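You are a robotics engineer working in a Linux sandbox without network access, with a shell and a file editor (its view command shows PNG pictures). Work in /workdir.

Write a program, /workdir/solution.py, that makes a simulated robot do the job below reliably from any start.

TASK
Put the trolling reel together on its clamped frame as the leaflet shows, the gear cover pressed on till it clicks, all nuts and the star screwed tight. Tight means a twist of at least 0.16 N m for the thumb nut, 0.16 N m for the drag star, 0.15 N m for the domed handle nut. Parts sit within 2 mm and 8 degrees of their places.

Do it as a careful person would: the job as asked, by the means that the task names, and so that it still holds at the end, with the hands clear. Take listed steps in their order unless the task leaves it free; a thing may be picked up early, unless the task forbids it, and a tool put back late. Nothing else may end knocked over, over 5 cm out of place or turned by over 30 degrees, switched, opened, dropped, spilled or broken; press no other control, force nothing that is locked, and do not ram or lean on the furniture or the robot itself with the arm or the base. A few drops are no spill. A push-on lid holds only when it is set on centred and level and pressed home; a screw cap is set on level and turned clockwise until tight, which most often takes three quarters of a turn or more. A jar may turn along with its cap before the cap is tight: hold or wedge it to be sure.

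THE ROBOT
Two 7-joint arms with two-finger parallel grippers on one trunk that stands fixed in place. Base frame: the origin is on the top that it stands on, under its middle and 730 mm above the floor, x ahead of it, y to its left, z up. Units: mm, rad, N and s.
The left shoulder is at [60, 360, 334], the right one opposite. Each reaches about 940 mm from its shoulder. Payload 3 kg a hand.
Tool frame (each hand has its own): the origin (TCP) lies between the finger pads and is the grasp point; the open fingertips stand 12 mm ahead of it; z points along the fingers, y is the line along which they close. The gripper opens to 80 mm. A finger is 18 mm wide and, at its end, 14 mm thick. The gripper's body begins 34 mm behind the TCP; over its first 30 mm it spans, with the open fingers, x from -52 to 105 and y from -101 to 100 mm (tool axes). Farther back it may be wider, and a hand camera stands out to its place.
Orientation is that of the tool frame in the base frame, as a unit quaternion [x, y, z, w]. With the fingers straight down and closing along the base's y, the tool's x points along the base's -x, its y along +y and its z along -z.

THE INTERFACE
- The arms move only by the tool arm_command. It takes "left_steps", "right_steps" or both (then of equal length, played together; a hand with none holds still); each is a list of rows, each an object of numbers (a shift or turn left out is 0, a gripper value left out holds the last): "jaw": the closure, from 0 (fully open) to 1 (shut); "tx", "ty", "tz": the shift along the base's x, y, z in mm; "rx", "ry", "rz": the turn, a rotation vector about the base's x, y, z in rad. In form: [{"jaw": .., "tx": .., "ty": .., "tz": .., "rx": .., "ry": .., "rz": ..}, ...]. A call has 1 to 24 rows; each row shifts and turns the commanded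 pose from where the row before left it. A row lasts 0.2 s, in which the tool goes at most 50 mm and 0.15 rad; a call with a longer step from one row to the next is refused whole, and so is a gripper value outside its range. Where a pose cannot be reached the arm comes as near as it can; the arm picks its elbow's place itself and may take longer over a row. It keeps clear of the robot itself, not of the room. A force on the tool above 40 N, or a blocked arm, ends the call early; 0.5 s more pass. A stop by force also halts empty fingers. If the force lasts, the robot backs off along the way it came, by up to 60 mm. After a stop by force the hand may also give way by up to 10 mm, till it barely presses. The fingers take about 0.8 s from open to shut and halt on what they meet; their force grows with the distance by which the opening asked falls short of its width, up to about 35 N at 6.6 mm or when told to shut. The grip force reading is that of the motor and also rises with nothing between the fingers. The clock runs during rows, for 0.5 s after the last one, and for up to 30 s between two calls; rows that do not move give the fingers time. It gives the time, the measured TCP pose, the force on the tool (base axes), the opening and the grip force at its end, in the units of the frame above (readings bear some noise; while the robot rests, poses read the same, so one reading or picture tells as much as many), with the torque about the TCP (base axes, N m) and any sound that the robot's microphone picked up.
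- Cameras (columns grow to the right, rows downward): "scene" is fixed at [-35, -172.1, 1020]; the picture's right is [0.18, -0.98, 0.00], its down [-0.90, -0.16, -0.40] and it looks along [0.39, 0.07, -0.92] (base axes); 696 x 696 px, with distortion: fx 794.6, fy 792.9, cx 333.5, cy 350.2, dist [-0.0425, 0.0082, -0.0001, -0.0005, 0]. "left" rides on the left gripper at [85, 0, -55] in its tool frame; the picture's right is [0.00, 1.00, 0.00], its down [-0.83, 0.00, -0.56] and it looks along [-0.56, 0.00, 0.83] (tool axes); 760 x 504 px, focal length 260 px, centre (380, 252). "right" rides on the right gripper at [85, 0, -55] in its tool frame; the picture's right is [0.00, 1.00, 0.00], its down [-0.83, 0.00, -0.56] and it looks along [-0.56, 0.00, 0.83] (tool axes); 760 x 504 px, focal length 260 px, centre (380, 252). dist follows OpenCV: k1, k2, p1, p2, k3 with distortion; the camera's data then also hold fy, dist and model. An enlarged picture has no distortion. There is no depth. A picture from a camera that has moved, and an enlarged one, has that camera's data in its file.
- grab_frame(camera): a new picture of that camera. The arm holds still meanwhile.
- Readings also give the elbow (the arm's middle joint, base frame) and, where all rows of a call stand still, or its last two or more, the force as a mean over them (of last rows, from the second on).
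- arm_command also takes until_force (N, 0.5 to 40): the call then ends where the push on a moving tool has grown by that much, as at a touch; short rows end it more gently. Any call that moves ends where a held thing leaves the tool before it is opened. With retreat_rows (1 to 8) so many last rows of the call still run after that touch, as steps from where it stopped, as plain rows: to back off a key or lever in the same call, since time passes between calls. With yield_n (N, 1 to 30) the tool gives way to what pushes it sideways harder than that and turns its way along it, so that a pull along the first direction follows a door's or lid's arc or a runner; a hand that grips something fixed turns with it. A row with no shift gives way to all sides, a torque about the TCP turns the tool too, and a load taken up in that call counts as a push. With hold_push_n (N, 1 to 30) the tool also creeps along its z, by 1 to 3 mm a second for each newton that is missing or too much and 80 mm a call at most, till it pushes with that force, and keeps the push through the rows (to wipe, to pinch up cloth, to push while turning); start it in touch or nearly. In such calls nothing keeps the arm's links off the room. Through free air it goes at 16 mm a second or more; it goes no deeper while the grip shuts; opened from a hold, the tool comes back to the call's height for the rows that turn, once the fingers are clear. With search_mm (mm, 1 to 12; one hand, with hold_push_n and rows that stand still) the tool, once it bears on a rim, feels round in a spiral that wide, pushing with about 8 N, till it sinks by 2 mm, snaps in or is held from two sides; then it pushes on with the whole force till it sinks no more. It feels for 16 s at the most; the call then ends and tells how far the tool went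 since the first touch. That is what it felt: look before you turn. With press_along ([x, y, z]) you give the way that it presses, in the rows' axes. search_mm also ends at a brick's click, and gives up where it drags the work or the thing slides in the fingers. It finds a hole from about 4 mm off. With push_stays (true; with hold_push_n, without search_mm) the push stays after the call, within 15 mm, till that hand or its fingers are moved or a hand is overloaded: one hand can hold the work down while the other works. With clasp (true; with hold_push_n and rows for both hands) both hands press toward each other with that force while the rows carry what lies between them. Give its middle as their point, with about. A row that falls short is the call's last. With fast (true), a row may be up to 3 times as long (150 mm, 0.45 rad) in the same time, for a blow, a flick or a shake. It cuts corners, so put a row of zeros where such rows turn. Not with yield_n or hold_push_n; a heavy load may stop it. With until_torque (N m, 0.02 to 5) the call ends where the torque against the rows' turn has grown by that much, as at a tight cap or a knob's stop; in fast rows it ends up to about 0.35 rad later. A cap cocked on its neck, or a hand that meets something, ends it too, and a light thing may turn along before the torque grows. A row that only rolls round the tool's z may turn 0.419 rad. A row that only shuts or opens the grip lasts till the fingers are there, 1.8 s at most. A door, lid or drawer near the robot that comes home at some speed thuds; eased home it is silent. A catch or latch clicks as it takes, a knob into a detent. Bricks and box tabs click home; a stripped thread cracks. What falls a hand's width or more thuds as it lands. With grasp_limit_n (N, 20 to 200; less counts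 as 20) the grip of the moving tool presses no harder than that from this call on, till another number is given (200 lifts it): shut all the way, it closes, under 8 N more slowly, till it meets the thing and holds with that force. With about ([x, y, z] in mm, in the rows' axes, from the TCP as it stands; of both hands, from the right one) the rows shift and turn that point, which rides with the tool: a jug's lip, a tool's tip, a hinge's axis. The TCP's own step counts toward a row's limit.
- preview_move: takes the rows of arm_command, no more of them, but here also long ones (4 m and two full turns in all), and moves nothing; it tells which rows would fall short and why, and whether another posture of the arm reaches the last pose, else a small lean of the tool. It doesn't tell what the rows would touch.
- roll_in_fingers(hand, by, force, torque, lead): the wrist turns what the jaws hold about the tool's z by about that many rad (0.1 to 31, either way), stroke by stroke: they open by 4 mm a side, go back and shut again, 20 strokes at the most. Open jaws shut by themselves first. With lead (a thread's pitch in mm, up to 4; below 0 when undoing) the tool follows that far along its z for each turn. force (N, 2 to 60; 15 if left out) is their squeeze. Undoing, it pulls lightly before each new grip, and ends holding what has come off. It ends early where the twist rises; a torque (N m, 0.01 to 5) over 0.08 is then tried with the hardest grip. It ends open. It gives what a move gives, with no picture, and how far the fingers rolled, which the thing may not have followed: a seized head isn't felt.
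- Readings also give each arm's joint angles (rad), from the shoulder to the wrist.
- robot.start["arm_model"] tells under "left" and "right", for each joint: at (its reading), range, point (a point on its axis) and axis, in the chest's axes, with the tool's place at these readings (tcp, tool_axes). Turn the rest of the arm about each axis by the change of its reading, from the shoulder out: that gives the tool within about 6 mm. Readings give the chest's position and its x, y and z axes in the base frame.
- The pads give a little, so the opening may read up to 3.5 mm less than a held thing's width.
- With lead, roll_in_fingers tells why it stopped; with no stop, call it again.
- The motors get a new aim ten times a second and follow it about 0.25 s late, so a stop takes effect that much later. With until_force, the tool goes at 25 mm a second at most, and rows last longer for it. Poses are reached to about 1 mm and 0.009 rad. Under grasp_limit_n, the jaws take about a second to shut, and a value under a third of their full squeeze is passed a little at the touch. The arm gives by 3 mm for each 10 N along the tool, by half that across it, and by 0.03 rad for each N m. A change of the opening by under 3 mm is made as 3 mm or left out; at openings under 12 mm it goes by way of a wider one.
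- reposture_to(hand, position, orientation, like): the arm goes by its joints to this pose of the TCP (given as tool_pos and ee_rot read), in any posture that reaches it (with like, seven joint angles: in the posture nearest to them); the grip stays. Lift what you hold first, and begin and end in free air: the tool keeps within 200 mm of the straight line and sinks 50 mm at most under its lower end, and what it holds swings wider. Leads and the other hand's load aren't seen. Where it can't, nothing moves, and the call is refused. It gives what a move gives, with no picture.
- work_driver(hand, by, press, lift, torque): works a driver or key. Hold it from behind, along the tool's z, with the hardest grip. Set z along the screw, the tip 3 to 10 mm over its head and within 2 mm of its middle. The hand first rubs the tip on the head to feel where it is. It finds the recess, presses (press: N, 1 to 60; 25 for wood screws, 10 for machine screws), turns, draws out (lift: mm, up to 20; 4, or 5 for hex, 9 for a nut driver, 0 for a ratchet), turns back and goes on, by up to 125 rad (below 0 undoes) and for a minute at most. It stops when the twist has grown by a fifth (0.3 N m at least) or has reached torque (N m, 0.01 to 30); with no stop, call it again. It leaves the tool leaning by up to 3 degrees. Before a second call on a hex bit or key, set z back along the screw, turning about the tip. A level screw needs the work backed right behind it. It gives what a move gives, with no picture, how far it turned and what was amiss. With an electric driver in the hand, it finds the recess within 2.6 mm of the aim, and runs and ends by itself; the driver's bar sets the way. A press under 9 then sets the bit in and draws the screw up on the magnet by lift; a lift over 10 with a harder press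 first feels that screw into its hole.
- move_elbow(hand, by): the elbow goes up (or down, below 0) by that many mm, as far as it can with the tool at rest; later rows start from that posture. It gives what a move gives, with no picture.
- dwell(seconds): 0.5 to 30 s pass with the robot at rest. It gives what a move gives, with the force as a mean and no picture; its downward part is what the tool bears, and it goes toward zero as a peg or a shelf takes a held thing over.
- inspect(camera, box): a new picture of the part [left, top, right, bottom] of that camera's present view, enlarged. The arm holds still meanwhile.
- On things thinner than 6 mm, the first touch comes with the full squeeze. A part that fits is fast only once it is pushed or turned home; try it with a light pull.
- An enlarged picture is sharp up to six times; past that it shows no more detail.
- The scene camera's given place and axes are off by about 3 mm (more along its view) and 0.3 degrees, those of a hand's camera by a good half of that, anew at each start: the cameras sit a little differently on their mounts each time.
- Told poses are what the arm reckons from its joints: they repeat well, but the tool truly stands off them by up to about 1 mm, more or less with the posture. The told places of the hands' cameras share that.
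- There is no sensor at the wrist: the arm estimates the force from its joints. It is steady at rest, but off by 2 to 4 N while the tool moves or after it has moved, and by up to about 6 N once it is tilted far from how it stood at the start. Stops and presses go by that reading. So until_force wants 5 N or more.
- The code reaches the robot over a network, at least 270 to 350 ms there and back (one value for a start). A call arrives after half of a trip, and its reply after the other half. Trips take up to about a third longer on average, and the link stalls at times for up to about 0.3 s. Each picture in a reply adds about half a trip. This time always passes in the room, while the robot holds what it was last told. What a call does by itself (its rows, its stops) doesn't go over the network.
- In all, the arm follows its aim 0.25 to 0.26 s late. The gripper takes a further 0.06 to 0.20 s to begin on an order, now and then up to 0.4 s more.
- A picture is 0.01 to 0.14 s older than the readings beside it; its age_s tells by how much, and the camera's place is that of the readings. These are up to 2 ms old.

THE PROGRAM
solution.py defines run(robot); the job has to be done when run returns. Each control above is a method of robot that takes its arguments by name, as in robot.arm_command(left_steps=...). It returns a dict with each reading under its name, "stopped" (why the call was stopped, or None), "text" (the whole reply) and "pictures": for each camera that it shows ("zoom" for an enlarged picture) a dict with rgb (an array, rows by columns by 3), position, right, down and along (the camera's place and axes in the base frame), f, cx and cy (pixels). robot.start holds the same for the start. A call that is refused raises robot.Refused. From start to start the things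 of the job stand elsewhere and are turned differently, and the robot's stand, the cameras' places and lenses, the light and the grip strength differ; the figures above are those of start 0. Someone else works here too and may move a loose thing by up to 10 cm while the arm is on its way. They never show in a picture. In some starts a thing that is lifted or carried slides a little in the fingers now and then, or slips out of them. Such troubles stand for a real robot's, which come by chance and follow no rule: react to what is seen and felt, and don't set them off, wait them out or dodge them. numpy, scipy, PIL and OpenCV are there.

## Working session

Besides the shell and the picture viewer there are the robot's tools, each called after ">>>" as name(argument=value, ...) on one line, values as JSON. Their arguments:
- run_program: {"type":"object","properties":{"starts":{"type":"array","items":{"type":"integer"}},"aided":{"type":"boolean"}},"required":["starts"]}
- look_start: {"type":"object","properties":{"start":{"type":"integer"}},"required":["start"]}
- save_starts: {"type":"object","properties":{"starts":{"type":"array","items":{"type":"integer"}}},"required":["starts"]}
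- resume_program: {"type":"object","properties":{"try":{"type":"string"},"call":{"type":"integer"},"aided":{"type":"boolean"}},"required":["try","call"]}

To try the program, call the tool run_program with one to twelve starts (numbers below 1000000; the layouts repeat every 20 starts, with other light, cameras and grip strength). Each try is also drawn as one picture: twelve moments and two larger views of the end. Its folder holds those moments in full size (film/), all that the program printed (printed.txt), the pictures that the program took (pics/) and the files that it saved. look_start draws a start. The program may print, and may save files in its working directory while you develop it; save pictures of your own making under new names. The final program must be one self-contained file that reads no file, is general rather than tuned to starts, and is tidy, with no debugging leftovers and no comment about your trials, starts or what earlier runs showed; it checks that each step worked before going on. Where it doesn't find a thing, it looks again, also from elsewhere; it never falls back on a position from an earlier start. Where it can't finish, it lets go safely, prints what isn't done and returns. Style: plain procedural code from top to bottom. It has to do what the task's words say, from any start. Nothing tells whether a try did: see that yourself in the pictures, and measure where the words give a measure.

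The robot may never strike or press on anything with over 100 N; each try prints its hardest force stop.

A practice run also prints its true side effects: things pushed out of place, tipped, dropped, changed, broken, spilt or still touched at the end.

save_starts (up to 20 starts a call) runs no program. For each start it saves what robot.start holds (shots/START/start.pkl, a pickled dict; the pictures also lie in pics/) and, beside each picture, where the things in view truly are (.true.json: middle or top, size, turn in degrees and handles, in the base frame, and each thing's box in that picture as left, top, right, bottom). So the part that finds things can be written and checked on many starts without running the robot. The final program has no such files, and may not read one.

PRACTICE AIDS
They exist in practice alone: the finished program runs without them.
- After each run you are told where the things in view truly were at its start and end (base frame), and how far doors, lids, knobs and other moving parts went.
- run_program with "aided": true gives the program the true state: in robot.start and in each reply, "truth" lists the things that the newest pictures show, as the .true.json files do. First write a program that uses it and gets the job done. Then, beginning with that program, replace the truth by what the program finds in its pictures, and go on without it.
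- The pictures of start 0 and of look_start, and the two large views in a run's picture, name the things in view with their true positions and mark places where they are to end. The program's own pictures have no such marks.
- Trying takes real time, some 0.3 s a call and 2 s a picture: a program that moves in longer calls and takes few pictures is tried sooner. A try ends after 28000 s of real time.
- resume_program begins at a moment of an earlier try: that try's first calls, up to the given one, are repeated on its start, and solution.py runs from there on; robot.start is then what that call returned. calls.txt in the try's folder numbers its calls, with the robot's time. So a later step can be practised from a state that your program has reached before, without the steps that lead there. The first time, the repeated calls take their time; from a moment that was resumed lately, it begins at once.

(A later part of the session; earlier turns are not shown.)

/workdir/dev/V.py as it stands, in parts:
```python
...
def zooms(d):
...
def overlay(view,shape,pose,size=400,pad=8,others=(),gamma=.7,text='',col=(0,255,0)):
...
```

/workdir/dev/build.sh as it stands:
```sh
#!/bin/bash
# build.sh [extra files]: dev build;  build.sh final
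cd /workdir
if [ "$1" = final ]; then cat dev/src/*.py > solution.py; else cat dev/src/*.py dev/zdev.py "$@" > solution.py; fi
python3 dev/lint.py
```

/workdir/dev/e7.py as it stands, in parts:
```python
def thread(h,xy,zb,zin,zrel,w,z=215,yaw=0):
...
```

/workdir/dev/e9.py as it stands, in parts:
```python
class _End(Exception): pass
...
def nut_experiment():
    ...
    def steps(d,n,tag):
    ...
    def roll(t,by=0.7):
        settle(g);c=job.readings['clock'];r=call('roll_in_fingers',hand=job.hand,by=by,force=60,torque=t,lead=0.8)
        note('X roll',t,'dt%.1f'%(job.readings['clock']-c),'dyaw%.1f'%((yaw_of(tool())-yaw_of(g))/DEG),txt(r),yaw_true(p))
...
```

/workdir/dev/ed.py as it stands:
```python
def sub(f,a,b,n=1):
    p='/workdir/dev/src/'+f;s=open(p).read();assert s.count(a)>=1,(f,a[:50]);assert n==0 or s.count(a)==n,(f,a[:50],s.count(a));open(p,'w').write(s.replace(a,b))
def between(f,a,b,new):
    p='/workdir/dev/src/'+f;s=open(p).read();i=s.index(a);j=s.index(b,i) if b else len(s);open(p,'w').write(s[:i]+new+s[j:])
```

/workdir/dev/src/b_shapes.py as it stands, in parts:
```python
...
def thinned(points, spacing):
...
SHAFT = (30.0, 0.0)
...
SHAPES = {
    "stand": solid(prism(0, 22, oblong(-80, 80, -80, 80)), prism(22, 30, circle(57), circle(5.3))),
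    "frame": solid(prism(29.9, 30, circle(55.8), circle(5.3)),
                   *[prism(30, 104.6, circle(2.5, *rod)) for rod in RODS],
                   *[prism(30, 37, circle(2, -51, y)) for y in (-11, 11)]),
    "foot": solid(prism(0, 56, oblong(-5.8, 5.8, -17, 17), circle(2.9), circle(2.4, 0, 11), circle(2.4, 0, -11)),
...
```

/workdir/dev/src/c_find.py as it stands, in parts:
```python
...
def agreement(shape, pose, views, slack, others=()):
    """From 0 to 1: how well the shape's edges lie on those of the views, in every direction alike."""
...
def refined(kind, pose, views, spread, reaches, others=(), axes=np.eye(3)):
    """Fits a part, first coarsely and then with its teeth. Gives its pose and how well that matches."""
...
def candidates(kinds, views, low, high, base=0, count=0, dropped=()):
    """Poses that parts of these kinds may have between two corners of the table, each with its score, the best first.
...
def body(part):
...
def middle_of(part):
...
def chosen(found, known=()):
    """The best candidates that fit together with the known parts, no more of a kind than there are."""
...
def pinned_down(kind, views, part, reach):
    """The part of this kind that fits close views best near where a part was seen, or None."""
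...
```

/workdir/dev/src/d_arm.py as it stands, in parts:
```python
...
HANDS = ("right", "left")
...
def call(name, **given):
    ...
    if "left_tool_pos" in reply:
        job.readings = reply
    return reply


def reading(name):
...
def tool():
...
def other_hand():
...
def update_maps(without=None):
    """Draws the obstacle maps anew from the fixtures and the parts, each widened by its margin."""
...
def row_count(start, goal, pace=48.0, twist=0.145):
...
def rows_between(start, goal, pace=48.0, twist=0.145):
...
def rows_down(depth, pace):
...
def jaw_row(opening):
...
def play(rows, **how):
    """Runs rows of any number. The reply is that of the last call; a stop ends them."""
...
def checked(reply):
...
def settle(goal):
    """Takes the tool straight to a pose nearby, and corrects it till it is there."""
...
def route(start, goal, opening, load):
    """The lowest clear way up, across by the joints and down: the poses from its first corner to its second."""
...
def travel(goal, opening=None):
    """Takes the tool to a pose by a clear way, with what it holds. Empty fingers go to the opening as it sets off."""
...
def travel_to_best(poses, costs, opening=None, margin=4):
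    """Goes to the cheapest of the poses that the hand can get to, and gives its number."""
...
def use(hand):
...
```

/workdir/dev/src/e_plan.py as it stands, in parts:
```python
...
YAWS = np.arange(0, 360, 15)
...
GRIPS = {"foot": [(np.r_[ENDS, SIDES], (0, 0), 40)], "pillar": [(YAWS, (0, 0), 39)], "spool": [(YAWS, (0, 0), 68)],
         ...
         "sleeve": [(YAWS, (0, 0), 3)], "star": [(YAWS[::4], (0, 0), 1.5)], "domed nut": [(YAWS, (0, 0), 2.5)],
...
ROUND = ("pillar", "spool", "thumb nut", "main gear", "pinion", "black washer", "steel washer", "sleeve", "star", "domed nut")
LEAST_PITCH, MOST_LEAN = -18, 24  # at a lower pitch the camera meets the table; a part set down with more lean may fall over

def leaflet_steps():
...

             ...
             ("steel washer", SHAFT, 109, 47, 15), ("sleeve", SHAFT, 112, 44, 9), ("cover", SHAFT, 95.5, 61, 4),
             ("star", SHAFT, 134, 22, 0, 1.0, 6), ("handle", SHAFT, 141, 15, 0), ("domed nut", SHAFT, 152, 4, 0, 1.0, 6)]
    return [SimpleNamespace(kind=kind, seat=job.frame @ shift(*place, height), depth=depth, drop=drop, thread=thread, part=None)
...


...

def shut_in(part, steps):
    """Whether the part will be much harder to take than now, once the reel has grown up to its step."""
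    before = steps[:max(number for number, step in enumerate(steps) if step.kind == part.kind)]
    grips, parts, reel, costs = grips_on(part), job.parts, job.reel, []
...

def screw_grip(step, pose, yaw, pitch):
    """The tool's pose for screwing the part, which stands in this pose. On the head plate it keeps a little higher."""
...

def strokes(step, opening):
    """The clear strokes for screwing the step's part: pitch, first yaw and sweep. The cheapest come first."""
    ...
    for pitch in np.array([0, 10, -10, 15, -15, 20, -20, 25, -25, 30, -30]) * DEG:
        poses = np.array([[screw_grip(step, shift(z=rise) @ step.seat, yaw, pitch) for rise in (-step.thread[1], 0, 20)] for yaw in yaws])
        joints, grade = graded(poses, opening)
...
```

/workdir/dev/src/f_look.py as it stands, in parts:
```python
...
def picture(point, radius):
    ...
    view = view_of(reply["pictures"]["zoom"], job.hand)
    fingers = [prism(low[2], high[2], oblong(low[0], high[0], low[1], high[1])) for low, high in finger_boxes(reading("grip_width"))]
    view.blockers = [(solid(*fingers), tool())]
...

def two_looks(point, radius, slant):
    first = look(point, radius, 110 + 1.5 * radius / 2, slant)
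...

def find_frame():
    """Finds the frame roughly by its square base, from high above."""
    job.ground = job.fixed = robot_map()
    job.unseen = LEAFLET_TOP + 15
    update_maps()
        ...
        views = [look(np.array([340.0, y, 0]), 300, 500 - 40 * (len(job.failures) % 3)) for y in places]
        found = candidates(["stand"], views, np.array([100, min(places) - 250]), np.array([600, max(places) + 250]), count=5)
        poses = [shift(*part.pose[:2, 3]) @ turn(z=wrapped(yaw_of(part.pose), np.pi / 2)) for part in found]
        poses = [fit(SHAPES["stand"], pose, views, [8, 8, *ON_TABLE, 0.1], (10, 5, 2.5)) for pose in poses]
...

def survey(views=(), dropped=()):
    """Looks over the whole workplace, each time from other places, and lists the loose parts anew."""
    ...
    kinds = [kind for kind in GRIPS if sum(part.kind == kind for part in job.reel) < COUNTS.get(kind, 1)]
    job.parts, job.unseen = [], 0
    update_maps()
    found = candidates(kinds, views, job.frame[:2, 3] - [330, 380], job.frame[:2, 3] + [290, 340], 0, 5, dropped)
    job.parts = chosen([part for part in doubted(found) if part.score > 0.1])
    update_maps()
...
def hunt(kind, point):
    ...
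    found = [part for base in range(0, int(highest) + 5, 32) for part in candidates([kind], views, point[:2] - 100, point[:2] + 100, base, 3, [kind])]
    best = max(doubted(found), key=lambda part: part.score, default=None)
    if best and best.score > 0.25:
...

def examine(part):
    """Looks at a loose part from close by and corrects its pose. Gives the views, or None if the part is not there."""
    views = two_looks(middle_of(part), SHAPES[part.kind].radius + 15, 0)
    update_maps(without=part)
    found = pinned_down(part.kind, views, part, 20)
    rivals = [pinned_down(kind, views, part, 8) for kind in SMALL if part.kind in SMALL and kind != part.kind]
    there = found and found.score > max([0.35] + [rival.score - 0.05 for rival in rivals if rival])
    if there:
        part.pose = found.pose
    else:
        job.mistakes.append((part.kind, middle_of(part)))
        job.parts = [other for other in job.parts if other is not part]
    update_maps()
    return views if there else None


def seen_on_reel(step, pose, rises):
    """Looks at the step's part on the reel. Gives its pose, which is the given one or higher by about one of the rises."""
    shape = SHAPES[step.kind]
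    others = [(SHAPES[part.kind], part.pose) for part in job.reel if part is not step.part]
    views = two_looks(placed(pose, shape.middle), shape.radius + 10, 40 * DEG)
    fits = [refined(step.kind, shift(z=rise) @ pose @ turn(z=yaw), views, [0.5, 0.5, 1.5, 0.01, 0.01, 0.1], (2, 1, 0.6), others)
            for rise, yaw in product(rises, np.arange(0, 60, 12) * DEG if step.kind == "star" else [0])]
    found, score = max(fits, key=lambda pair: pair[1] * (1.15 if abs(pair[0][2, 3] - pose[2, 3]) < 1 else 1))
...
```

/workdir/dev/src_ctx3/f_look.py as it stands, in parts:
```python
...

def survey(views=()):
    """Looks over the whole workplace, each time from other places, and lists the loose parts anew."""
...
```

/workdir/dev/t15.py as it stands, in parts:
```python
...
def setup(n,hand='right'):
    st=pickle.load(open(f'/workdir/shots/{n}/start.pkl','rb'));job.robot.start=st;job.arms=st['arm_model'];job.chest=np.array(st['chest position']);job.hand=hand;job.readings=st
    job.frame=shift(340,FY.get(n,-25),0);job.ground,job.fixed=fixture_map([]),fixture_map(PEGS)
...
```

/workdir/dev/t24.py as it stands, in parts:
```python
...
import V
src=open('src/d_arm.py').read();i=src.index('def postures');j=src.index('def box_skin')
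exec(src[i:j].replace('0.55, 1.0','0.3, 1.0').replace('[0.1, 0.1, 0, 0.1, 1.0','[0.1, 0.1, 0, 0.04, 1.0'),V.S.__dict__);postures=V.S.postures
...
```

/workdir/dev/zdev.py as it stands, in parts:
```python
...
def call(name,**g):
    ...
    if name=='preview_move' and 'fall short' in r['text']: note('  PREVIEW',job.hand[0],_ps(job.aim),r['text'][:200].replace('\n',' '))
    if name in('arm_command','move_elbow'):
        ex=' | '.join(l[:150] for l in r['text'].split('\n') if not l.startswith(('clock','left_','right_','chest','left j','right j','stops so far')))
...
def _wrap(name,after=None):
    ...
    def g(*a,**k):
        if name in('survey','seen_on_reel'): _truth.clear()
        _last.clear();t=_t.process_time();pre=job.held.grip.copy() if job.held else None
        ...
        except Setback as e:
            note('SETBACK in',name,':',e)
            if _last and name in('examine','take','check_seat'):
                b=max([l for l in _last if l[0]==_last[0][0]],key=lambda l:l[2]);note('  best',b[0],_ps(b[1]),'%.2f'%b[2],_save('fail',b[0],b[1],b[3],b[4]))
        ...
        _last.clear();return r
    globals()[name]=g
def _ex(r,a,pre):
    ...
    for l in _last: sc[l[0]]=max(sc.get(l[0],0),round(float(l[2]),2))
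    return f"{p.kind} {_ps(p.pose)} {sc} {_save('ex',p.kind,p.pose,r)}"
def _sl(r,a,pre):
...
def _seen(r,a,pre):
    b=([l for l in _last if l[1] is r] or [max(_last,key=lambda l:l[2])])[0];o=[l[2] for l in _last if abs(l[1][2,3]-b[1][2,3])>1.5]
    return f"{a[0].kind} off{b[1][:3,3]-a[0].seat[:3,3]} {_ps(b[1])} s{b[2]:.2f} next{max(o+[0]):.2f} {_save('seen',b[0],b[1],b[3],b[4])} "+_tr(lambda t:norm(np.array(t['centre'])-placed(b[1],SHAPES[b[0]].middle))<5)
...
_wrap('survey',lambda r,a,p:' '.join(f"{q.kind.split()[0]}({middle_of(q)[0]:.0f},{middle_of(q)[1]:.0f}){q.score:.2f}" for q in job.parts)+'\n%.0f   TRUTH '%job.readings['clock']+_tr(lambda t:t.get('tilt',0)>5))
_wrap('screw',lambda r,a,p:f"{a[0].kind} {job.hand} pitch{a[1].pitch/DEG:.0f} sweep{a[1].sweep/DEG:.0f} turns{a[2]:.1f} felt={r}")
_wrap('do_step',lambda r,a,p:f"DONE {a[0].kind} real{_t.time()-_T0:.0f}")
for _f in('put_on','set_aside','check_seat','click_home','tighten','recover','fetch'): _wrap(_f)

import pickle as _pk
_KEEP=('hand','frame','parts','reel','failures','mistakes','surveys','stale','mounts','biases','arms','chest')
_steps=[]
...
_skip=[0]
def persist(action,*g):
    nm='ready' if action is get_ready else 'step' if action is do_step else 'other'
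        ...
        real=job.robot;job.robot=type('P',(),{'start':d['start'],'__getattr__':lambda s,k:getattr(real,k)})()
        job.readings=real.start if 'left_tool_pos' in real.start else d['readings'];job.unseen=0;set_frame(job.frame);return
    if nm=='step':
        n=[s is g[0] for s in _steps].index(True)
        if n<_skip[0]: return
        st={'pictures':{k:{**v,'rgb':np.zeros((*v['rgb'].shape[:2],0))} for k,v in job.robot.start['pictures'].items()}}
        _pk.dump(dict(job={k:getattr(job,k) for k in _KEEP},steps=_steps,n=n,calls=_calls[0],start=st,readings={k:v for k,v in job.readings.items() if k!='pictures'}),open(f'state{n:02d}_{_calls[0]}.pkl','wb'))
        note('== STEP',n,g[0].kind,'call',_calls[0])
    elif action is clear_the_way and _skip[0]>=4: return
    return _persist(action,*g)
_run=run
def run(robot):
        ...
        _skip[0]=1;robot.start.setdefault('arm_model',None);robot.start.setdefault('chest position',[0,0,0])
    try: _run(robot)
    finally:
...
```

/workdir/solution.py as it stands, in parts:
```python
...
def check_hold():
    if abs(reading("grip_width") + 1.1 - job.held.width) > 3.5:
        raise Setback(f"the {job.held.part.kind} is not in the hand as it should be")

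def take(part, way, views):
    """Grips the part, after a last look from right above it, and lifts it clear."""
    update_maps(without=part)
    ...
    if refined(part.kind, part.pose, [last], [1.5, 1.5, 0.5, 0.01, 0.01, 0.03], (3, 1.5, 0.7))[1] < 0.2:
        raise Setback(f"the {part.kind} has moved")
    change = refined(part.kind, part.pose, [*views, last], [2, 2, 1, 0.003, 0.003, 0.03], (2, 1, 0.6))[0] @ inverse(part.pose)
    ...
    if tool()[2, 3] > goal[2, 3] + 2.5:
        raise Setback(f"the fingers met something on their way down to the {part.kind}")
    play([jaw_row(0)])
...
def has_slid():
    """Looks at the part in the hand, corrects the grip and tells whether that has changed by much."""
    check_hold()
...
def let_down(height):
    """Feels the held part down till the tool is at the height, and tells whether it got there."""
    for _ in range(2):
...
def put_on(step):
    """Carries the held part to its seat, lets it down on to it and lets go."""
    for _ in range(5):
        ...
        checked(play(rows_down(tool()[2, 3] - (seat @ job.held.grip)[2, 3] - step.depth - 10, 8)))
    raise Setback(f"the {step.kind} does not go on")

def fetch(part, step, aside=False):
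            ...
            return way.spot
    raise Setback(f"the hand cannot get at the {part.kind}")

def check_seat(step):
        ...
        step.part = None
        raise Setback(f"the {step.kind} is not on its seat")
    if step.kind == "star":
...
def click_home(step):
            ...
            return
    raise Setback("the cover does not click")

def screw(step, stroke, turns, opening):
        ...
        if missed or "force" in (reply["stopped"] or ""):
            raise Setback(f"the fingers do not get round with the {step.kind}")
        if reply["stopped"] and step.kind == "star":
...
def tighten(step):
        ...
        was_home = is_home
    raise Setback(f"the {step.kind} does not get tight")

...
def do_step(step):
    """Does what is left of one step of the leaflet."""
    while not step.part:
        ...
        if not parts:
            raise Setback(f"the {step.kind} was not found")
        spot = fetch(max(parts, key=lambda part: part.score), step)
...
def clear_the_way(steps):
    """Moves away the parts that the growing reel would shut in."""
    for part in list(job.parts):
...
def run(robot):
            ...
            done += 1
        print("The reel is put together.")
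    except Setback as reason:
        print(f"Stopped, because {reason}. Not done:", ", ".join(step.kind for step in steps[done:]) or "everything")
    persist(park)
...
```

```bash
cd /workdir; python3 - <<'E'
import re,glob,collections
d=collections.defaultdict(list)
for f in sorted(glob.glob('runs/02[0-4]*/log.txt')):
    for l in open(f):
        m=re.match(r'\d+ seen_on_reel (.*?) off\[(.*?)\].* s([\d.]+) next([\d.]+)',l)
        if m: d[m[1]].append(f"{float(m[2].split()[2]):.1f}/{m[3][1:]}")
for k,v in d.items(): print(k,' '.join(v))
E
grep -h "screw star" runs/02*/log.txt | cut -c1-100; grep -h "calibrate" runs/022*/log.txt | cut -c1-110
```

```text
foot 0.1/.89 -0.4/.92 -0.1/.84 -2.3/.70 0.6/.81 0.5/.85 2.0/.73 0.1/.83 0.1/.81 0.8/.82
pillar -0.3/.95 -0.9/.96 -0.6/.91 -0.4/.93 -0.2/.90 -0.6/.92 -0.3/.92 0.0/.90 -0.5/.92 -0.3/.93 -0.3/.94 -0.5/.91 -0.3/.93 -0.5/.92 -0.3/.92 0.1/.90
spool 0.3/.88 0.6/.87 0.8/.81 0.5/.83 0.9/.85 0.9/.83 0.4/.83 0.9/.84
head plate 2.7/.68 0.5/.70 0.9/.70 0.8/.65 0.7/.69 0.8/.69 0.9/.65 1.3/.71
thumb nut 0.9/.79 -4.6/.79 -4.8/.78 -0.4/.76 -5.1/.74 -4.9/.75 -0.4/.80 -4.5/.80 0.9/.75 -4.3/.79 -4.6/.77 0.9/.72 0.2/.72 -5.3/.70 -5.1/.73 0.1/.72 -4.2/.79 0.3/.76 -4.5/.77 -4.2/.77 0.1/.74 -4.6/.77 -0.2/.74 -4.8/.75 0.5/.75 -4.5/.73 0.2/.76 -5.1/.75 0.3/.76 -4.7/.76 -4.9/.77 -0.3/.77 -4.9/.79 0.0/.75 -5.3/.71 -4.8/.71 -0.0/.76 -5.5/.76 0.6/.78 -4.4/.75 -0.8/.74 -4.3/.75 -4.2/.74 -0.7/.76 -5.9/.74
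main gear 0.6/.69 0.3/.72 0.2/.60 0.2/.74 -0.2/.72 1.1/.54
pinion 0.2/.97 0.5/.94 0.2/.97 -0.0/.97 0.3/.98 0.1/.94
black washer -0.0/.96 -0.1/.96 0.6/.95 0.6/.97 0.3/.97 0.4/.84
steel washer -0.7/.92 -0.4/.87 -0.5/.91 -0.2/.90 0.4/.87
sleeve -0.7/.91 -1.0/.91 -0.9/.85 -0.0/.88 -0.2/.74
cover -0.1/.79 -0.2/.80 0.9/.47 11.3/.52 10.7/.42 12.1/.45
star 0.3/.82 -5.3/.82 0.1/.86 3.2/.38
handle 1.7/.74
domed nut 2.4/.78 0.2/.78 -5.7/.82
1863 screw star left pitch0 sweep240 turns7.8 tight=True cpu0.5
63 calibrate left [339.4 -25.6  -0. ] y-0.1 t0.0 mount[1.  2.1 0.1] s0.89 cpu1.6
98 calibrate right [341.3 -26.5   0. ] y0.6 t0.0 mount[-1.1 -1.3  0.8] s0.49 cpu1.7
69 calibrate left [ 340.  -225.9   -0. ] y0.1 t0.0 mount[-0.7  0.7  0.7] s0.87 cpu1.8
109 calibrate right [ 339.1 -226.5   -0. ] y0.2 t0.0 mount[ 1.   0.2 -0.6] s0.89 cpu1.5
63 calibrate left [339.4 -24.9   0. ] y0.1 t0.0 mount[ 2.7  0.3 -2.8] s0.89 cpu1.5
98 calibrate right [339.3 -23.6   0. ] y-0.1 t0.0 mount[0.5 0.2 2. ] s0.92 cpu1.7
104 calibrate left [ 341.  -424.8   -0. ] y0.1 t0.0 mount[-0.1  1.5  0.1] s0.82 cpu9.3
142 calibrate right [ 340.7 -423.9   -0. ] y0.1 t0.0 mount[-0.9  3.4 -0.8] s0.85 cpu1.7
63 calibrate left [338.9 -24.2   0. ] y-0.1 t0.0 mount[-0.5 -1.2  1.6] s0.65 cpu1.7
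100 calibrate right [338.1 -25.4   0. ] y-0.1 t0.0 mount[-2.1  2.2  1.1] s0.91 cpu1.7
65 calibrate left [340.5 -24.8   0. ] y-0.1 t0.0 mount[ 1.4 -0.9  0.5] s0.91 cpu1.5
102 calibrate right [341.3 -23.5  -0. ] y0.1 t0.0 mount[1.6 0.8 2.5] s0.89 cpu1.9
60 calibrate left [340.3 -24.7  -0. ] y-0.3 t0.0 mount[-0.3 -0.5  2.2] s0.86 cpu1.5
96 calibrate right [341.1 -24.6  -0. ] y0.0 t0.0 mount[ 2.2 -0.8  0.4] s0.91 cpu1.7
60 calibrate left [339.9 -25.8   0. ] y-0.2 t0.0 mount[-0.4 -1.3  2.9] s0.87 cpu1.8
97 calibrate right [339.1 -25.3  -0. ] y0.1 t0.0 mount[0.2 1.  1.5] s0.84 cpu1.9
```

```bash
cd /workdir/dev; cat > src/g_job.py <<'E'


# ---------------------------------------------------------------------------------------------------- handling

def holds(width):
    return abs(reading("grip_width") + 1.1 - width) < 3 + width / 12


def check_hold():
    if not holds(job.held.width):
        raise Setback(f"the {job.held.part.kind} is not in the hand as it should be")


def unlist(part):
    job.parts, job.reel = [[other for other in parts if other is not part] for parts in (job.parts, job.reel)]


def take(part, way, views):
    """Grips the part, after a last look from right above it, and lifts it clear."""
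    update_maps(without=part)
    travel(way.over, way.opening)
    last = picture(middle_of(part), SHAPES[part.kind].radius + 10)
    if refined(part.kind, part.pose, [last], [1.5, 1.5, 0.5, 0.01, 0.01, 0.03], (3, 1.5, 0.7))[1] < 0.2:
        raise Setback(f"the {part.kind} has moved")
    change = refined(part.kind, part.pose, [*views, last], [2, 2, 1, 0.003, 0.003, 0.03], (2, 1, 0.6))[0] @ inverse(part.pose)
    goal = change @ way.end @ way.grip
    settle(change @ way.over)
    play(rows_between(tool(), shift(z=4) @ goal, 5) + rows_down(6 if way.rise else 4, 1), until_force=7)
    if tool()[2, 3] > goal[2, 3] + 2.5:
        raise Setback(f"the fingers met something on their way down to the {part.kind}")
    play([jaw_row(0)])
    off_x, _, off_z = (inverse(goal) @ tool())[:3, 3]
    if not holds(way.width) or play(rows_between(goal, change @ way.over, 8), until_force=20)["stopped"] and holds(way.width):
        play([jaw_row(way.opening)])
        raise Setback(f"the {part.kind} did not come with the hand")
    job.held = SimpleNamespace(part=part, grip=way.grip @ shift(x=off_x, z=off_z), width=way.width)
    unlist(part)
    check_hold()


def has_slid():
    """Looks at the part in the hand, corrects the grip and tells whether that has changed by much."""
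    kind, hand = job.held.part.kind, tool()
    pose = hand @ inverse(job.held.grip)
    views = [picture(placed(pose, SHAPES[kind].middle), SHAPES[kind].radius + 6)]
    found, score = refined(kind, pose, views, [0.5, 0.2, 0.5, 0.004, 0.015, 0.015], (1.5, 0.8, 0.5), axes=hand[:3, :3])
    for x, z, pitch in grid((-4, 0, 4), (0, 5), (-0.2, 0, 0.2)):
        seed = hand @ shift(x=x, z=z) @ turn(y=pitch) @ inverse(job.held.grip)
        other, rival = refined(kind, seed, views, [3, 0.3, 3, 0.004, 0.15, 0.05], (4, 2, 1, 0.5), axes=hand[:3, :3])
        if rival * 0.8 > score:
            found, score = other, rival * 0.8
    job.held.grip = inverse(found) @ hand
    move, spin = difference(pose, found)
    return norm(move) > 3 or norm(spin) > 0.1


def let_go():
    """Opens the fingers a little and draws them up and away. Gives the part, in the pose that it was left in."""
    part, opening = job.held.part, max(job.held.width, reading("grip_width")) + 7
    part.pose, job.held = tool() @ inverse(job.held.grip), None
    play([jaw_row(opening)])
    play(rows_down(-22, 8))
    return part


def set_aside(spot, unsure=False):
    """Sets the held part down on a free spot."""
    travel(shift(z=35) @ spot @ job.held.grip)
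    has_slid()
    settle(shift(z=15) @ spot @ job.held.grip)
    play(rows_down(20, 1.5), until_force=6)
    part = let_go()
    part.pose = at_rest(part.kind, part.pose)
    part.dropped = unsure or part.pose[2, 2] < 0.7
    job.dropped |= {part.kind} if part.dropped else set()
    job.parts.append(part)
    update_maps()


def let_down(height):
    """Feels the held part down till the tool is at the height, and tells whether it got there."""
    for _ in range(2):
        play(rows_down(tool()[2, 3] - height + 1.5, 2), until_force=7)
        check_hold()
        if tool()[2, 3] > height + 2.2:
            play(rows_down(0, 1) * 3, hold_push_n=10, search_mm=3, press_along=[0, 0, -1])
        if tool()[2, 3] < height + 2.2:
            return True
    return False


def add_to_reel(part, step, seat):
    unlist(part)
    step.part, part.pose = part, seat
    job.reel.append(part)
    update_maps()


def put_on(step):
    """Carries the held part to its seat, lets it down on to it and lets go."""
    job.clicked = False
    for _ in range(5):
        ways = reel_puts(step, job.held.grip, job.held.width)
        if not ways:
            break
        seat = ways[0].seat
        travel(shift(z=step.depth + 10) @ seat @ job.held.grip)
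        check_hold()
        if has_slid():
            continue
        settle(shift(z=step.depth + 3) @ seat @ job.held.grip)
        if let_down((seat @ job.held.grip)[2, 3] + ways[0].short):
            return add_to_reel(let_go(), step, seat)
        checked(play(rows_down(tool()[2, 3] - (seat @ job.held.grip)[2, 3] - step.depth - 10, 8)))
    raise Setback(f"the {step.kind} does not go on")


def fetch(part, aside=False):
    """Takes the part with the hand that suits it best, to the reel or else to a free spot. Tells whether there was a way."""
    step = min([step for step in job.steps if step.kind == part.kind], key=lambda step: bool(step.part))
    way = plan_for(part, step, aside)
    for _ in range(3):
        use(way.hand if way else nearest_hand(middle_of(part)))
        views = examine(part)
        way = plan_for(part, step, aside)
        if not way:
            break
        if way.hand == job.hand:
            take(part, way, views)
            if way.spot is None:
                put_on(step)
            else:
                set_aside(way.spot)
            return True
    return False


def make_room(part):
    """Moves away the nearest neighbour of a part that the hand cannot get at."""
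    job.hard_places.append(middle_of(part))
    neighbours = sorted(job.parts, key=lambda other: norm(middle_of(other) - middle_of(part)))[1:]
    if not any(fetch(other, True) for other in neighbours if norm(middle_of(other) - middle_of(part)) < 170):
        job.stale = True
        raise Setback(f"the hand cannot get at the {part.kind}")


def lose(part):
    """Notes that a part has to be looked for anew, round the place where it was last."""
    unlist(part)
    job.lost.append((part.kind, middle_of(part)))
    job.dropped.add(part.kind)


def recover():
    """Gets the hand free after a setback. What it still holds is set down, on a free spot if one can be got to."""
    update_maps()
    for spot in free_spots(job.held.part.kind, tool()[:3, 3])[:8] if job.held else ():
        if job.held and reading("grip_width") > 3:
            kind, grip = job.held.part.kind, job.held.grip
            tips = [tipping(np.arctan2(grip[2, 0], -grip[2, 2]) / DEG, rest) for rest in (0, 90, 180)]
            ways = [way for tip in tips if tip is not None for way in aside_puts(kind, spot, grip, job.held.width, tip)]
            if ways:
                attempt(set_aside, ways[0].seat, True)
    if job.held:
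        if reading("grip_width") > 3:
            play(rows_down(tool()[2, 3], 4), until_force=6)
        lose(let_go())
    else:
        play([jaw_row(reading("grip_width") + 8)])
        play(rows_down(-25, 8))


def attempt(action, *given):
    """Tries an action once and tells whether it worked. The pose that the hand was after is shunned if it did not."""
    try:
        action(*given)
        return True
    except Setback as reason:
        print(f"Setback: {reason}.")
        job.failures.append((job.hand, job.aim))
        return False


def persist(action, *given, tries=12):
    """Tries an action again and again, and tells whether it worked in the end."""
    for _ in range(tries):
        if attempt(action, *given):
            return True
        attempt(recover)
    return False


# ---------------------------------------------------------------------------------------------------- fastening

def give_up_seat(step, reason):
    lose(step.part)
    step.part = None
    raise Setback(f"the {step.kind} {reason}")


def check_seat(step):
    """Makes sure by sight that the step's part is on its seat. Of a threaded part, it notes how far down and round it is."""
    way_down, views = step.thread[1] if step.thread else 0, []
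    for _ in range(2):
        views = two_looks(middle_of(step.part), SHAPES[step.kind].radius + 10, 40 * DEG, views)
        pose, score = seen_on_reel(step, views, np.arange(-way_down, step.depth, 1.5 if step.thread else 3))
        if score > 0.35 and -way_down - 3.2 < pose[2, 3] - step.seat[2, 3] < 3.2:
            step.part.pose = pose if step.thread else step.part.pose
            return
    give_up_seat(step, "is not on its seat")


def click_home(step):
    """Presses the cover down with the fingertips on both sides of the sleeve, harder each time, till it clicks."""
    poses = np.array([step.seat @ shift(z=66) @ downward(yaw * DEG) for yaw in YAWS])
    for force, pace in ((22, 1), (32, 1), (40, 1), (40, 3)):
        if not job.clicked:
            use(nearest_hand(step.seat[:3, 3]))
            settle(shift(z=-24) @ poses[travel_to_best(poses, np.zeros(len(poses)), 25)])
            play(rows_down(27, pace), until_force=force)
            checked(play(rows_down(-30, 8)))
    if not job.clicked:
        give_up_seat(step, "does not click")


def screw(step, stroke, opening):
    """Turns the step's part clockwise, stroke by stroke, and tells whether it was felt to be tight.

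    The last strokes are short rolls that feel the twist, which a pitched hand cannot make. On a tight nut the pads
    slip, but not on the star, so that is rolled from a turn earlier.
    """
    part, (lead, way_down) = step.part, step.thread
    home = step.seat[2, 3] - way_down
    left = 2 * np.pi * np.clip(part.pose[2, 3] - home, 0, way_down) / lead
    travel(shift(z=20) @ screw_grip(step, part.pose[2, 3], stroke.yaw, stroke.pitch), opening)
    checked(play(rows_down(20, 4), until_force=10))
    tight = False
    while not tight and left > -5 * np.pi:
        plain = stroke.sweep if stroke.pitch else (left + (-2 if step.kind == "star" else 0.8) * np.pi) // SIXTH * SIXTH
        sweep = min(stroke.sweep, max(plain, SIXTH))
        shares = np.linspace(0, sweep, 1 + int(np.ceil(sweep / (0.145 if stroke.pitch else 0.4))))
        heights = home + (left - shares).clip(0) * lead / 2 / np.pi
        poses = [screw_grip(step, height, stroke.yaw - share, stroke.pitch) for height, share in zip(heights, shares)]
        rows = [rows_between(*pair, twist=1)[0] for pair in zip(poses, poses[1:])]
        if plain > 0:
            stop = play(rows_between(tool(), poses[0]) + [jaw_row(0)] + rows, until_torque=0.5)["stopped"]
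            if not opening - 22 < reading("grip_width") < opening - 4 or "force" in (stop or ""):
                raise Setback(f"the fingers do not get round with the {step.kind}")
            tight = bool(stop) and step.kind == "star"
        else:
            checked(play(rows_between(tool(), poses[0])))
            reply = call("roll_in_fingers", hand=job.hand, by=sweep, force=60, torque=TWIST, lead=lead)
            tight = "rose to the torque" in reply["text"]
        done = np.argmin([row_count(tool(), other) for other in poses])
        left -= max(shares[done], sweep / 2)
        part.pose[2, 3] = heights[done]
        back = [{key: -value for key, value in row.items()} for row in rows[:done]][::-1]
        checked(play([jaw_row(opening)] + ([] if tight else back)))
    checked(play(rows_down(-20, 8)))
    return tight


def tighten(step):
    """Screws the step's part down till it is tight and seen to be home. One that was home and is turned on is tight too."""
    opening, nearly_home = 62 if step.kind == "star" else 29, step.seat[2, 3] - step.thread[1] + 1.6
    for _ in range(4):
        update_maps(without=step.part)
        ways = by_hands(strokes, step, opening)
        update_maps()
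        if not ways:
            break
        use(ways[0].hand)
        was_home = step.part.pose[2, 3] < nearly_home
        tight = screw(step, ways[0], opening) or was_home
        check_seat(step)
        if tight and step.part.pose[2, 3] < nearly_home:
            return update_maps()
    raise Setback(f"the {step.kind} does not get tight")


# ---------------------------------------------------------------------------------------------------- the job

def get_ready():
    """Finds the frame, learns from it how both cameras sit, and lists the parts."""
    set_frame(find_frame())
    job.unseen = 105
    update_maps()
    first = nearest_hand(job.frame[:3, 3])
    use(HANDS[1 - HANDS.index(first)])
    other = calibrate()[0]
    use(first)
    pose, views = calibrate()
    job.biases[other_hand()] += (pose - other)[:3, 3]
    set_frame(pose)
    job.reel = [SimpleNamespace(kind="frame", pose=pose)]
    survey(views)


def catch_up():
    """Looks for lost parts, and over the whole workplace if the list of parts is still not right."""
    while job.lost:
        job.stale = not hunt(*job.lost.pop()) or job.stale
    if job.stale:
        survey()
        for kind in job.dropped:
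            if any(step.kind == kind and not step.part for step in job.steps):
                hunt(kind, job.frame[:3, 3])


def on_seat(part, step):
    here, there = body(part), placed(step.seat, SHAPES[step.kind].skin)
    return np.abs([here.min(0) - there.min(0), here.max(0) - there.max(0)]).max() < 4


def bring(step):
    """Gets a part for the step on to its seat, by way of free spots if need be."""
    for _ in range(6):
        catch_up()
        parts = sorted([part for part in job.parts if part.kind == step.kind], key=lambda part: -part.score * (1 + part.dropped))
        seated = [part for part in parts if on_seat(part, step)]  # a part that slipped out over its seat may have slid on
        if not parts:
            job.stale = True
            job.dropped.add(step.kind)
            raise Setback(f"the {step.kind} was not found")
        if seated:
            add_to_reel(seated[0], step, step.seat.copy())
        elif not any(fetch(part) for part in parts):
            make_room(parts[0])
        if step.part:
            return
    raise Setback(f"the {step.kind} does not come to lie well")


def clear_the_way():
    """Moves away the parts that the growing reel would shut in."""
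    catch_up()
    for part in list(job.parts):
        if norm(middle_of(part) - job.frame[:3, 3]) < 220 and shut_in(part):
            fetch(part, True)


def do_step(step):
    """Does what is left of one step of the leaflet."""
    if not step.part:
        bring(step)
    check_seat(step)
    if step.kind == "cover":
        click_home(step)
    if step.thread:
        tighten(step)


def run(robot):
    vars(job).update(robot=robot, readings=robot.start, arms=robot.start["arm_model"], chest=np.array(robot.start["chest position"]),
                     mounts={hand: np.eye(4) for hand in HANDS}, biases={hand: np.zeros(3) for hand in HANDS},
                     hand=HANDS[0], held=None, aim=np.eye(4), frame=np.eye(4), parts=[], reel=[], clicked=False,
                     failures=[], mistakes=[], hard_places=[], lost=[], dropped=set(), surveys=0, stale=False)
    ready = persist(get_ready)
    job.steps = leaflet_steps()
    left = list(job.steps)
    while ready and left:
        if left[0].kind == "head plate":
            persist(clear_the_way, tries=4)
        if not persist(do_step, left[0]):
            break
        left.pop(0)
    persist(park, tries=4)
    print("Not done: " + ", ".join(step.kind for step in left) if left else "The reel is put together.")
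E
python3 - <<'E'
import sys;sys.path.insert(0,'/workdir/dev')
from ed import *
sub('d_arm.py','''        job.readings = reply
    return reply''','''        job.readings = reply
    job.clicked |= "snap" in reply["text"].partition("heard:")[2].partition("\\n")[0]
    return reply''')
sub('e_plan.py','("handle", SHAFT, 141, 15, 0)','("handle", SHAFT, 142.5, 14, 0)')
sub('e_plan.py','''def shut_in(part, steps):
    """Whether the part will be much harder to take than now, once the reel has grown up to its step."""
    before = steps[:max(number for number, step in enumerate(steps) if step.kind == part.kind)]''','''def shut_in(part):
    """Whether the part will be much harder to take than now, once the reel has grown up to its step."""
    before = job.steps[:max(number for number, step in enumerate(job.steps) if step.kind == part.kind)]''')
between('e_plan.py','def screw_grip','def strokes','''def screw_grip(step, height, yaw, pitch):
    """The tool's pose for screwing the step's part, which stands at this height. On the head plate it keeps a little higher."""
    _, place, tips = GRIPS[step.kind][0]
    tips = max(height + tips, step.seat[2, 3] + 3.5 if step.kind == "thumb nut" else 0)
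    return shift(*step.seat[:2, 3]) @ grip_pose(place, tips, yaw, pitch)


''')
sub('e_plan.py','screw_grip(step, shift(z=rise) @ step.seat, yaw, pitch)','screw_grip(step, step.seat[2, 3] + rise, yaw, pitch)')
sub('e_plan.py','''LEAST_PITCH, MOST_LEAN =''','''TWIST, SIXTH = 0.17, 60 * DEG  # the torque in N m that counts as tight, and the turn from one arm of the star to the next
LEAST_PITCH, MOST_LEAN =''')
between('f_look.py','def two_looks','def find_frame','''def two_looks(point, radius, slant, unlike=()):
    first = look(point, radius, 110 + 0.75 * radius, slant, unlike)
    return [first, look(point, radius, 110 + 0.75 * radius, 40 * DEG, [first, *unlike])]


''')
sub('f_look.py','''        found = candidates(["stand"], views, np.array([100, min(places) - 250]), np.array([600, max(places) + 250]), count=5)
''','''        job.ground = job.heights = np.zeros(MAP_SHAPE, np.float32)
        found = candidates(["stand"], views, np.array([100, min(places) - 250]), np.array([600, max(places) + 250]), count=5)
''')
sub('f_look.py','''    job.ground = job.fixed = robot_map()
''','''    job.fixed = robot_map()
''')
sub('f_look.py','def survey(views=(), dropped=()):','def survey(views=()):')
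sub('f_look.py','''    job.parts, job.unseen = [], 0
''','''    job.parts, job.unseen, job.stale = [], 0, False
''')
sub('f_look.py','0, 5, dropped)','0, 5, job.dropped)')
sub('f_look.py','chosen([part for part in doubted(found) if part.score > 0.1])','chosen([part for part in doubted(found) if part.score > 0.1], job.reel)[len(job.reel):]')
between('f_look.py','def examine',None,'''def examine(part):
    """Looks at a loose part from close by and corrects its pose. Gives the views."""
    views = two_looks(middle_of(part), SHAPES[part.kind].radius + 15, 0)
    update_maps(without=part)
    found = pinned_down(part.kind, views, part, 20)
    rivals = [pinned_down(kind, views, part, 8) for kind in SMALL if part.kind in SMALL and kind != part.kind]
    if not found or found.score < max([0.35] + [rival.score - 0.05 for rival in rivals if rival]):
        job.mistakes.append((part.kind, middle_of(part)))
        job.stale = True
        raise Setback(f"the {part.kind} is not where it was seen")
    part.pose = found.pose
    update_maps()
    return views


def seen_on_reel(step, views, rises):
    """The pose of the step's part that fits the views best, about one of the rises over its seat, and how well it fits."""
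    others = [(SHAPES[part.kind], part.pose) for part in job.reel if part is not step.part]
    pose, yaws = step.part.pose, np.arange(0, 60, 12) * DEG if step.kind == "star" else [0]
    seeds = [pose] + [shift(z=step.seat[2, 3] + rise - pose[2, 3]) @ pose @ turn(z=yaw) for rise, yaw in product(rises, yaws)]
    fits = [refined(step.kind, seed, views, [0.5, 0.5, 1.5, 0.01, 0.01, 0.1], (2, 1, 0.6), others) for seed in seeds]
    return max(fits, key=lambda pair: pair[1] * (1.15 if abs(pair[0][2, 3] - pose[2, 3]) < 1 else 1))
''')
E
cat t15.py | head -30
```

```text
from V import *
import pickle
def setup(n,hand='right'):
    st=pickle.load(open(f'/workdir/shots/{n}/start.pkl','rb'));job.robot.start=st;job.arms=st['arm_model'];job.chest=np.array(st['chest position']);job.hand=hand;job.readings=st
    job.frame=shift(340,FY.get(n,-25),0);job.ground,job.fixed=fixture_map([]),fixture_map(PEGS)
    job.parts=[];job.reel=[SimpleNamespace(kind='frame',pose=job.frame)];update_maps()
```

```bash
cd /workdir/dev; python3 - <<'E'
from ed import *
between('f_look.py','    best = max(doubted(found)','def examine','''    found = [part for part in doubted(found) if part.score > 0.25]
    if found:
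        alike = [part for part in job.parts if part.kind == kind] + [max(found, key=lambda part: part.score)]
        wanted = sum(step.kind == kind and not step.part for step in job.steps)
        job.parts = [part for part in job.parts if part.kind != kind] + sorted(alike, key=lambda part: -part.score)[:wanted]
        update_maps()
    return bool(found)


''')
sub('g_job.py','''    else:
        play([jaw_row(reading("grip_width") + 8)])
        play(rows_down(-25, 8))
''','''    else:
        play([jaw_row(reading("grip_width") + 8)] * int(reading("grip_force") > 8) + rows_down(-25, 8))
''')
s=open('zdev.py').read()
def r(a,b):
    global s
    assert a in s,a
    s=s.replace(a,b)
r("if name in('survey','seen_on_reel'): _truth.clear()","if name in('survey','check_seat','hunt'): _truth.clear()")
r("if _last and name in('examine','take','check_seat'):","if _last and name in('examine','take'):")
r("    b=([l for l in _last if l[1] is r] or [max(_last,key=lambda l:l[2])])[0]","    b=[l for l in _last if l[1] is r[0]][0]")
r("return f\"{p.kind} {_ps(p.pose)} {sc} {_save('ex',p.kind,p.pose,r)}\"","return f\"{p.kind}{'*'*p.dropped} {_ps(p.pose)} up{p.pose[2,2]:.1f} {sc} {_save('ex',p.kind,p.pose,r)} \"+_tr(lambda t:t.get('tilt',0)>5 and norm(np.array(t['centre'])-middle_of(p))<12)")
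r("turns{a[2]:.1f} felt={r}\")","tight={r}\")\n_wrap('hunt',lambda r,a,p:f\"{a[0]} at{a[1]} {r} \"+' '.join(f\"{middle_of(q)}up{q.pose[2,2]:.1f} {q.score:.2f}\" for q in job.parts if q.kind==a[0])+' TRUTH '+_tr(lambda t:a[0].split()[-1] in t['name']))")
r("for _f in('put_on','set_aside','check_seat','click_home','tighten','recover','fetch'): _wrap(_f)","""_att=attempt
def attempt(action,*g):
    def f(*a):
        try: return action(*a)
        except Setback as e: note('SETBACK',action.__name__,'/'.join(x.name for x in __import__('traceback').extract_tb(e.__traceback__) if x.name not in('g','f','checked'))[-70:],':',str(e)[:150]);raise
    return _att(f,*g)
_wrap('recover',lambda r,a,p:f"lost{job.lost}");_wrap('make_room',lambda r,a,p:a[0].kind);_wrap('set_aside',lambda r,a,p:f"{job.parts[-1].kind} {_ps(job.parts[-1].pose)}")
# stress: drop parts on purpose now and then, and leave out the screwing
_rs=np.random.RandomState(0);_STRESS={}
_take=take
def take(part,way,views):
    _take(part,way,views)
    if _rs.rand()<_STRESS.get('drop',0)/2: play(rows_down(-_rs.uniform(5,50),48));_drop()
def _drop():
    note('DROP ON PURPOSE',job.held.part.kind,tool()[:3,3]);play([jaw_row(reading('grip_width')+12),{}]);play(rows_down(-10,10)+[jaw_row(0)]);raise Setback('dropped on purpose')
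_travel=travel
def travel(goal,opening=None):
    if job.held and _STRESS and _rs.rand()<_STRESS.get('drop',0)/2:
        s=tool();load=placed(inverse(job.held.grip),thinned(SHAPES[job.held.part.kind].skin,3));P=route(s,goal,reading('grip_width'),load);k=_rs.randint(1,len(P)+1)
        checked(play([row for pair in zip([s]+P[:k],P[:k]) for row in rows_between(*pair)]));_drop()
    return _travel(goal,opening)
_tighten=tighten
def tighten(step):
    if _STRESS.get('quick') and step.kind!='star': return
    return _tighten(step)""")
r("            note('SETBACK in',name,':',e)\n","")
r("    globals()[name]=g","    g.__name__=name;globals()[name]=g")
r("_KEEP=('hand','frame','parts','reel','failures','mistakes','surveys','stale','mounts','biases','arms','chest')","_KEEP=('hand','frame','parts','reel','failures','mistakes','surveys','stale','mounts','biases','arms','chest','hard_places','lost','dropped')")
r("def persist(action,*g):","def persist(action,*g,**k):")
r("job.unseen=0;set_frame(job.frame);return\n","job.unseen=0;set_frame(job.frame);return True\n")
r("if n<_skip[0]: return\n","if n<_skip[0]: return True\n")
r("_skip[0]>=4: return\n","_skip[0]>=4: return True\n")
r("return _persist(action,*g)","return _persist(action,*g,**k)")
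r("    try: _run(robot)","    _rs.seed(int(np.sum(robot.start['pictures']['left']['rgb'][::9,::9],dtype=np.int64))%99991 if 'left' in robot.start.get('pictures',{}) else 0)\n    try: _run(robot)")
r("    if name in('arm_command','move_elbow'):","    if name=='roll_in_fingers': note('   . roll',_ps(tool()),'w',reading('grip_width'),r['stopped'],r.get('fingers rolled'),r.get('strokes'))\n    if name in('arm_command','move_elbow'):")
open('zdev.py','w').write(s)
E
./build.sh; ls ../runs/022_start41/pics | head -30; sed -n 1,200p ../runs/022_start41/log.txt | grep -v '    \.' | head -5 | cut -c1-200
```

```text
000_left.json
000_left.png
000_right.json
000_right.png
000_scene.json
000_scene.png
013_zoom.json
013_zoom.png
018_zoom.json
018_zoom.png
027_zoom.json
027_zoom.png
031_zoom.json
031_zoom.png
034_zoom.json
034_zoom.png
038_zoom.json
038_zoom.png
041_zoom.json
041_zoom.png
051_zoom.json
051_zoom.png
055_zoom.json
055_zoom.png
058_zoom.json
058_zoom.png
062_zoom.json
062_zoom.png
065_zoom.json
065_zoom.png
26 find_frame [341.8 -29.   -0. ] y0.1 t0.0[0.39, 0.25, 0.26, 0.2, 0.21] cpu4.2
63 calibrate left [339.4 -25.6  -0. ] y-0.1 t0.0 mount[1.  2.1 0.1] s0.89 cpu1.6
98 calibrate right [341.3 -26.5   0. ] y0.6 t0.0 mount[-1.1 -1.3  0.8] s0.49 cpu1.7
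134 survey spool(451,-330)0.62 star(330,-261)0.62 handle(240,-47)0.43 pillar(494,226)0.39 foot(482,152)0.35 head(440,-187)0.29 main(331,-349)0.34 black(350,99)0.35 sleeve(276,-271)0.35 pillar(417,166)
134   TRUTH  cpu19.1
```

```bash
cd /workdir/dev; export OMP_NUM_THREADS=1; cat > t26.py <<'E'
from V import *
def calviews(run):
    Z=zooms('/workdir/runs/'+run);L=[l for l in open(f'/workdir/runs/{run}/log.txt') if ' calibrate ' in l or 'find_frame' in l]
    return Z[2:7],Z[7:12],L
if __name__=='__main__':
  ims=[]
  for run,k,fy in(('022_start41',1,-25),('022_start49',0,-25)):
    c=calviews(run);views=c[k];job.mounts['right']=np.eye(4)
    f0=shift(*[float(x) for x in c[2][0].split('[')[1].split(']')[0].split()])
    pose = fit(SHAPES["frame"], f0, views, [10, 10, *ON_TABLE, 0.05], (12, 6));print(pose[:3,3],yaw_of(pose)/DEG)
    pose = fit(SHAPES["frame"], pose, views, [5, 5, *ON_TABLE, 0.05], (6, 3, 1.5, 0.8, 0.6), mount=True);print(pose[:3,3],yaw_of(pose)/DEG,[round(agreement(SHAPES['frame'],pose,[v],.5),2) for v in views])
    ims.append(np.hstack([overlay(v,SHAPES['frame'],pose,300) for v in views]))
  cv2.imwrite('/workdir/v/a.png',np.vstack(ims))
E
python3 t26.py
```

```text
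[340.11 -26.76   0.  ] 0.22393511527672272
[341.33 -26.37   0.  ] 0.5343887011337259 [np.float64(0.56), np.float64(0.35), np.float64(0.36), np.float64(0.44), np.float64(0.64)]
[338.42 -23.92   0.  ] 0.16596342406791142
[338.81 -24.07   0.  ] -0.07746947296147855 [np.float64(0.38), np.float64(0.95), np.float64(0.92), np.float64(0.45), np.float64(0.44)]
```

View /workdir/v/a.png

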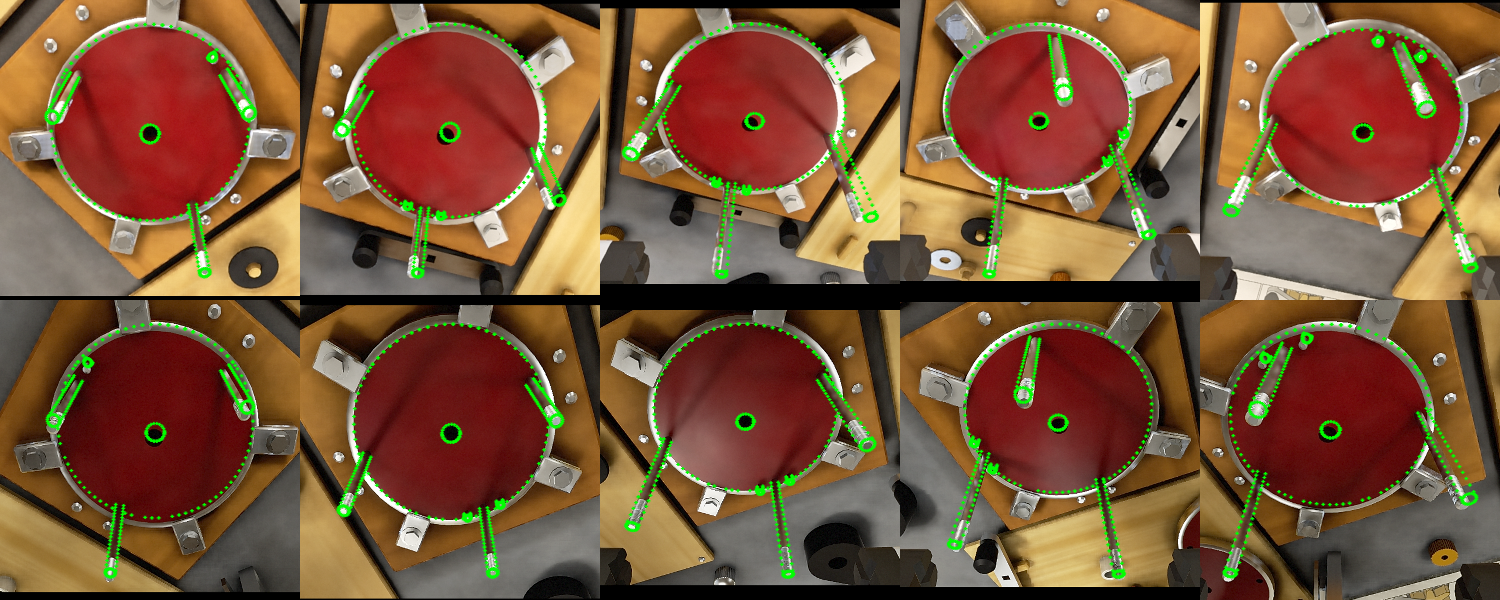

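```bash
cd /workdir/dev; export OMP_NUM_THREADS=1; cat > t27.py <<'E'
from t26 import *
F=SHAPES['frame']
for run in [os.path.basename(d) for d in sorted(glob.glob('/workdir/runs/02[012]_*'))]:
    c=calviews(run);f0=shift(*[float(x) for x in c[2][0].split('[')[1].split(']')[0].split()])
    for k in(0,1):
        views=c[k];out=[]
        for x,y in((0,0),(2.5,0),(-2.5,0),(0,2.5),(0,-2.5)):
            job.mounts['right']=shift(x,y)
            pose = fit(F, f0, views, [10, 10, *ON_TABLE, 0.05], (12, 6))
            for reaches in((6,4),(4,3,1.5),(1.5,.8,.6)): pose = fit(F, pose, views, [5, 5, *ON_TABLE, 0.05], reaches, mount=True)
            out.append(f"{agreement(F,pose,views,.5):.2f}")
        print(run,k,out,pose[:2,3],job.mounts['right'][:3,3],Rotation.from_matrix(job.mounts['right'][:3,:3]).as_rotvec()/DEG)
E
timeout 570 python3 t27.py
```

```text
Traceback (most recent call last):
  File "/workdir/dev/t27.py", line 4, in <module>
    c=calviews(run);f0=shift(*[float(x) for x in c[2][0].split('[')[1].split(']')[0].split()])
                                                 ~~~~~~~~~~~~~~~~~~^^^
IndexError: list index out of range
```

```bash
cd /workdir/dev; export OMP_NUM_THREADS=1; sed -i "s#runs/02\[012\]_\*#runs/02[12]_*#" t27.py; sed -i "s#^    c=calviews(run);f0#    c=calviews(run)\n    if not c[2]: continue\n    f0#" t27.py; timeout 570 python3 t27.py
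```

```text
Traceback (most recent call last):
  File "/workdir/dev/t27.py", line 6, in <module>
    f0=shift(*[float(x) for x in c[2][0].split('[')[1].split(']')[0].split()])
                                 ~~~~~~~~~~~~~~~~~~^^^
IndexError: list index out of range
```

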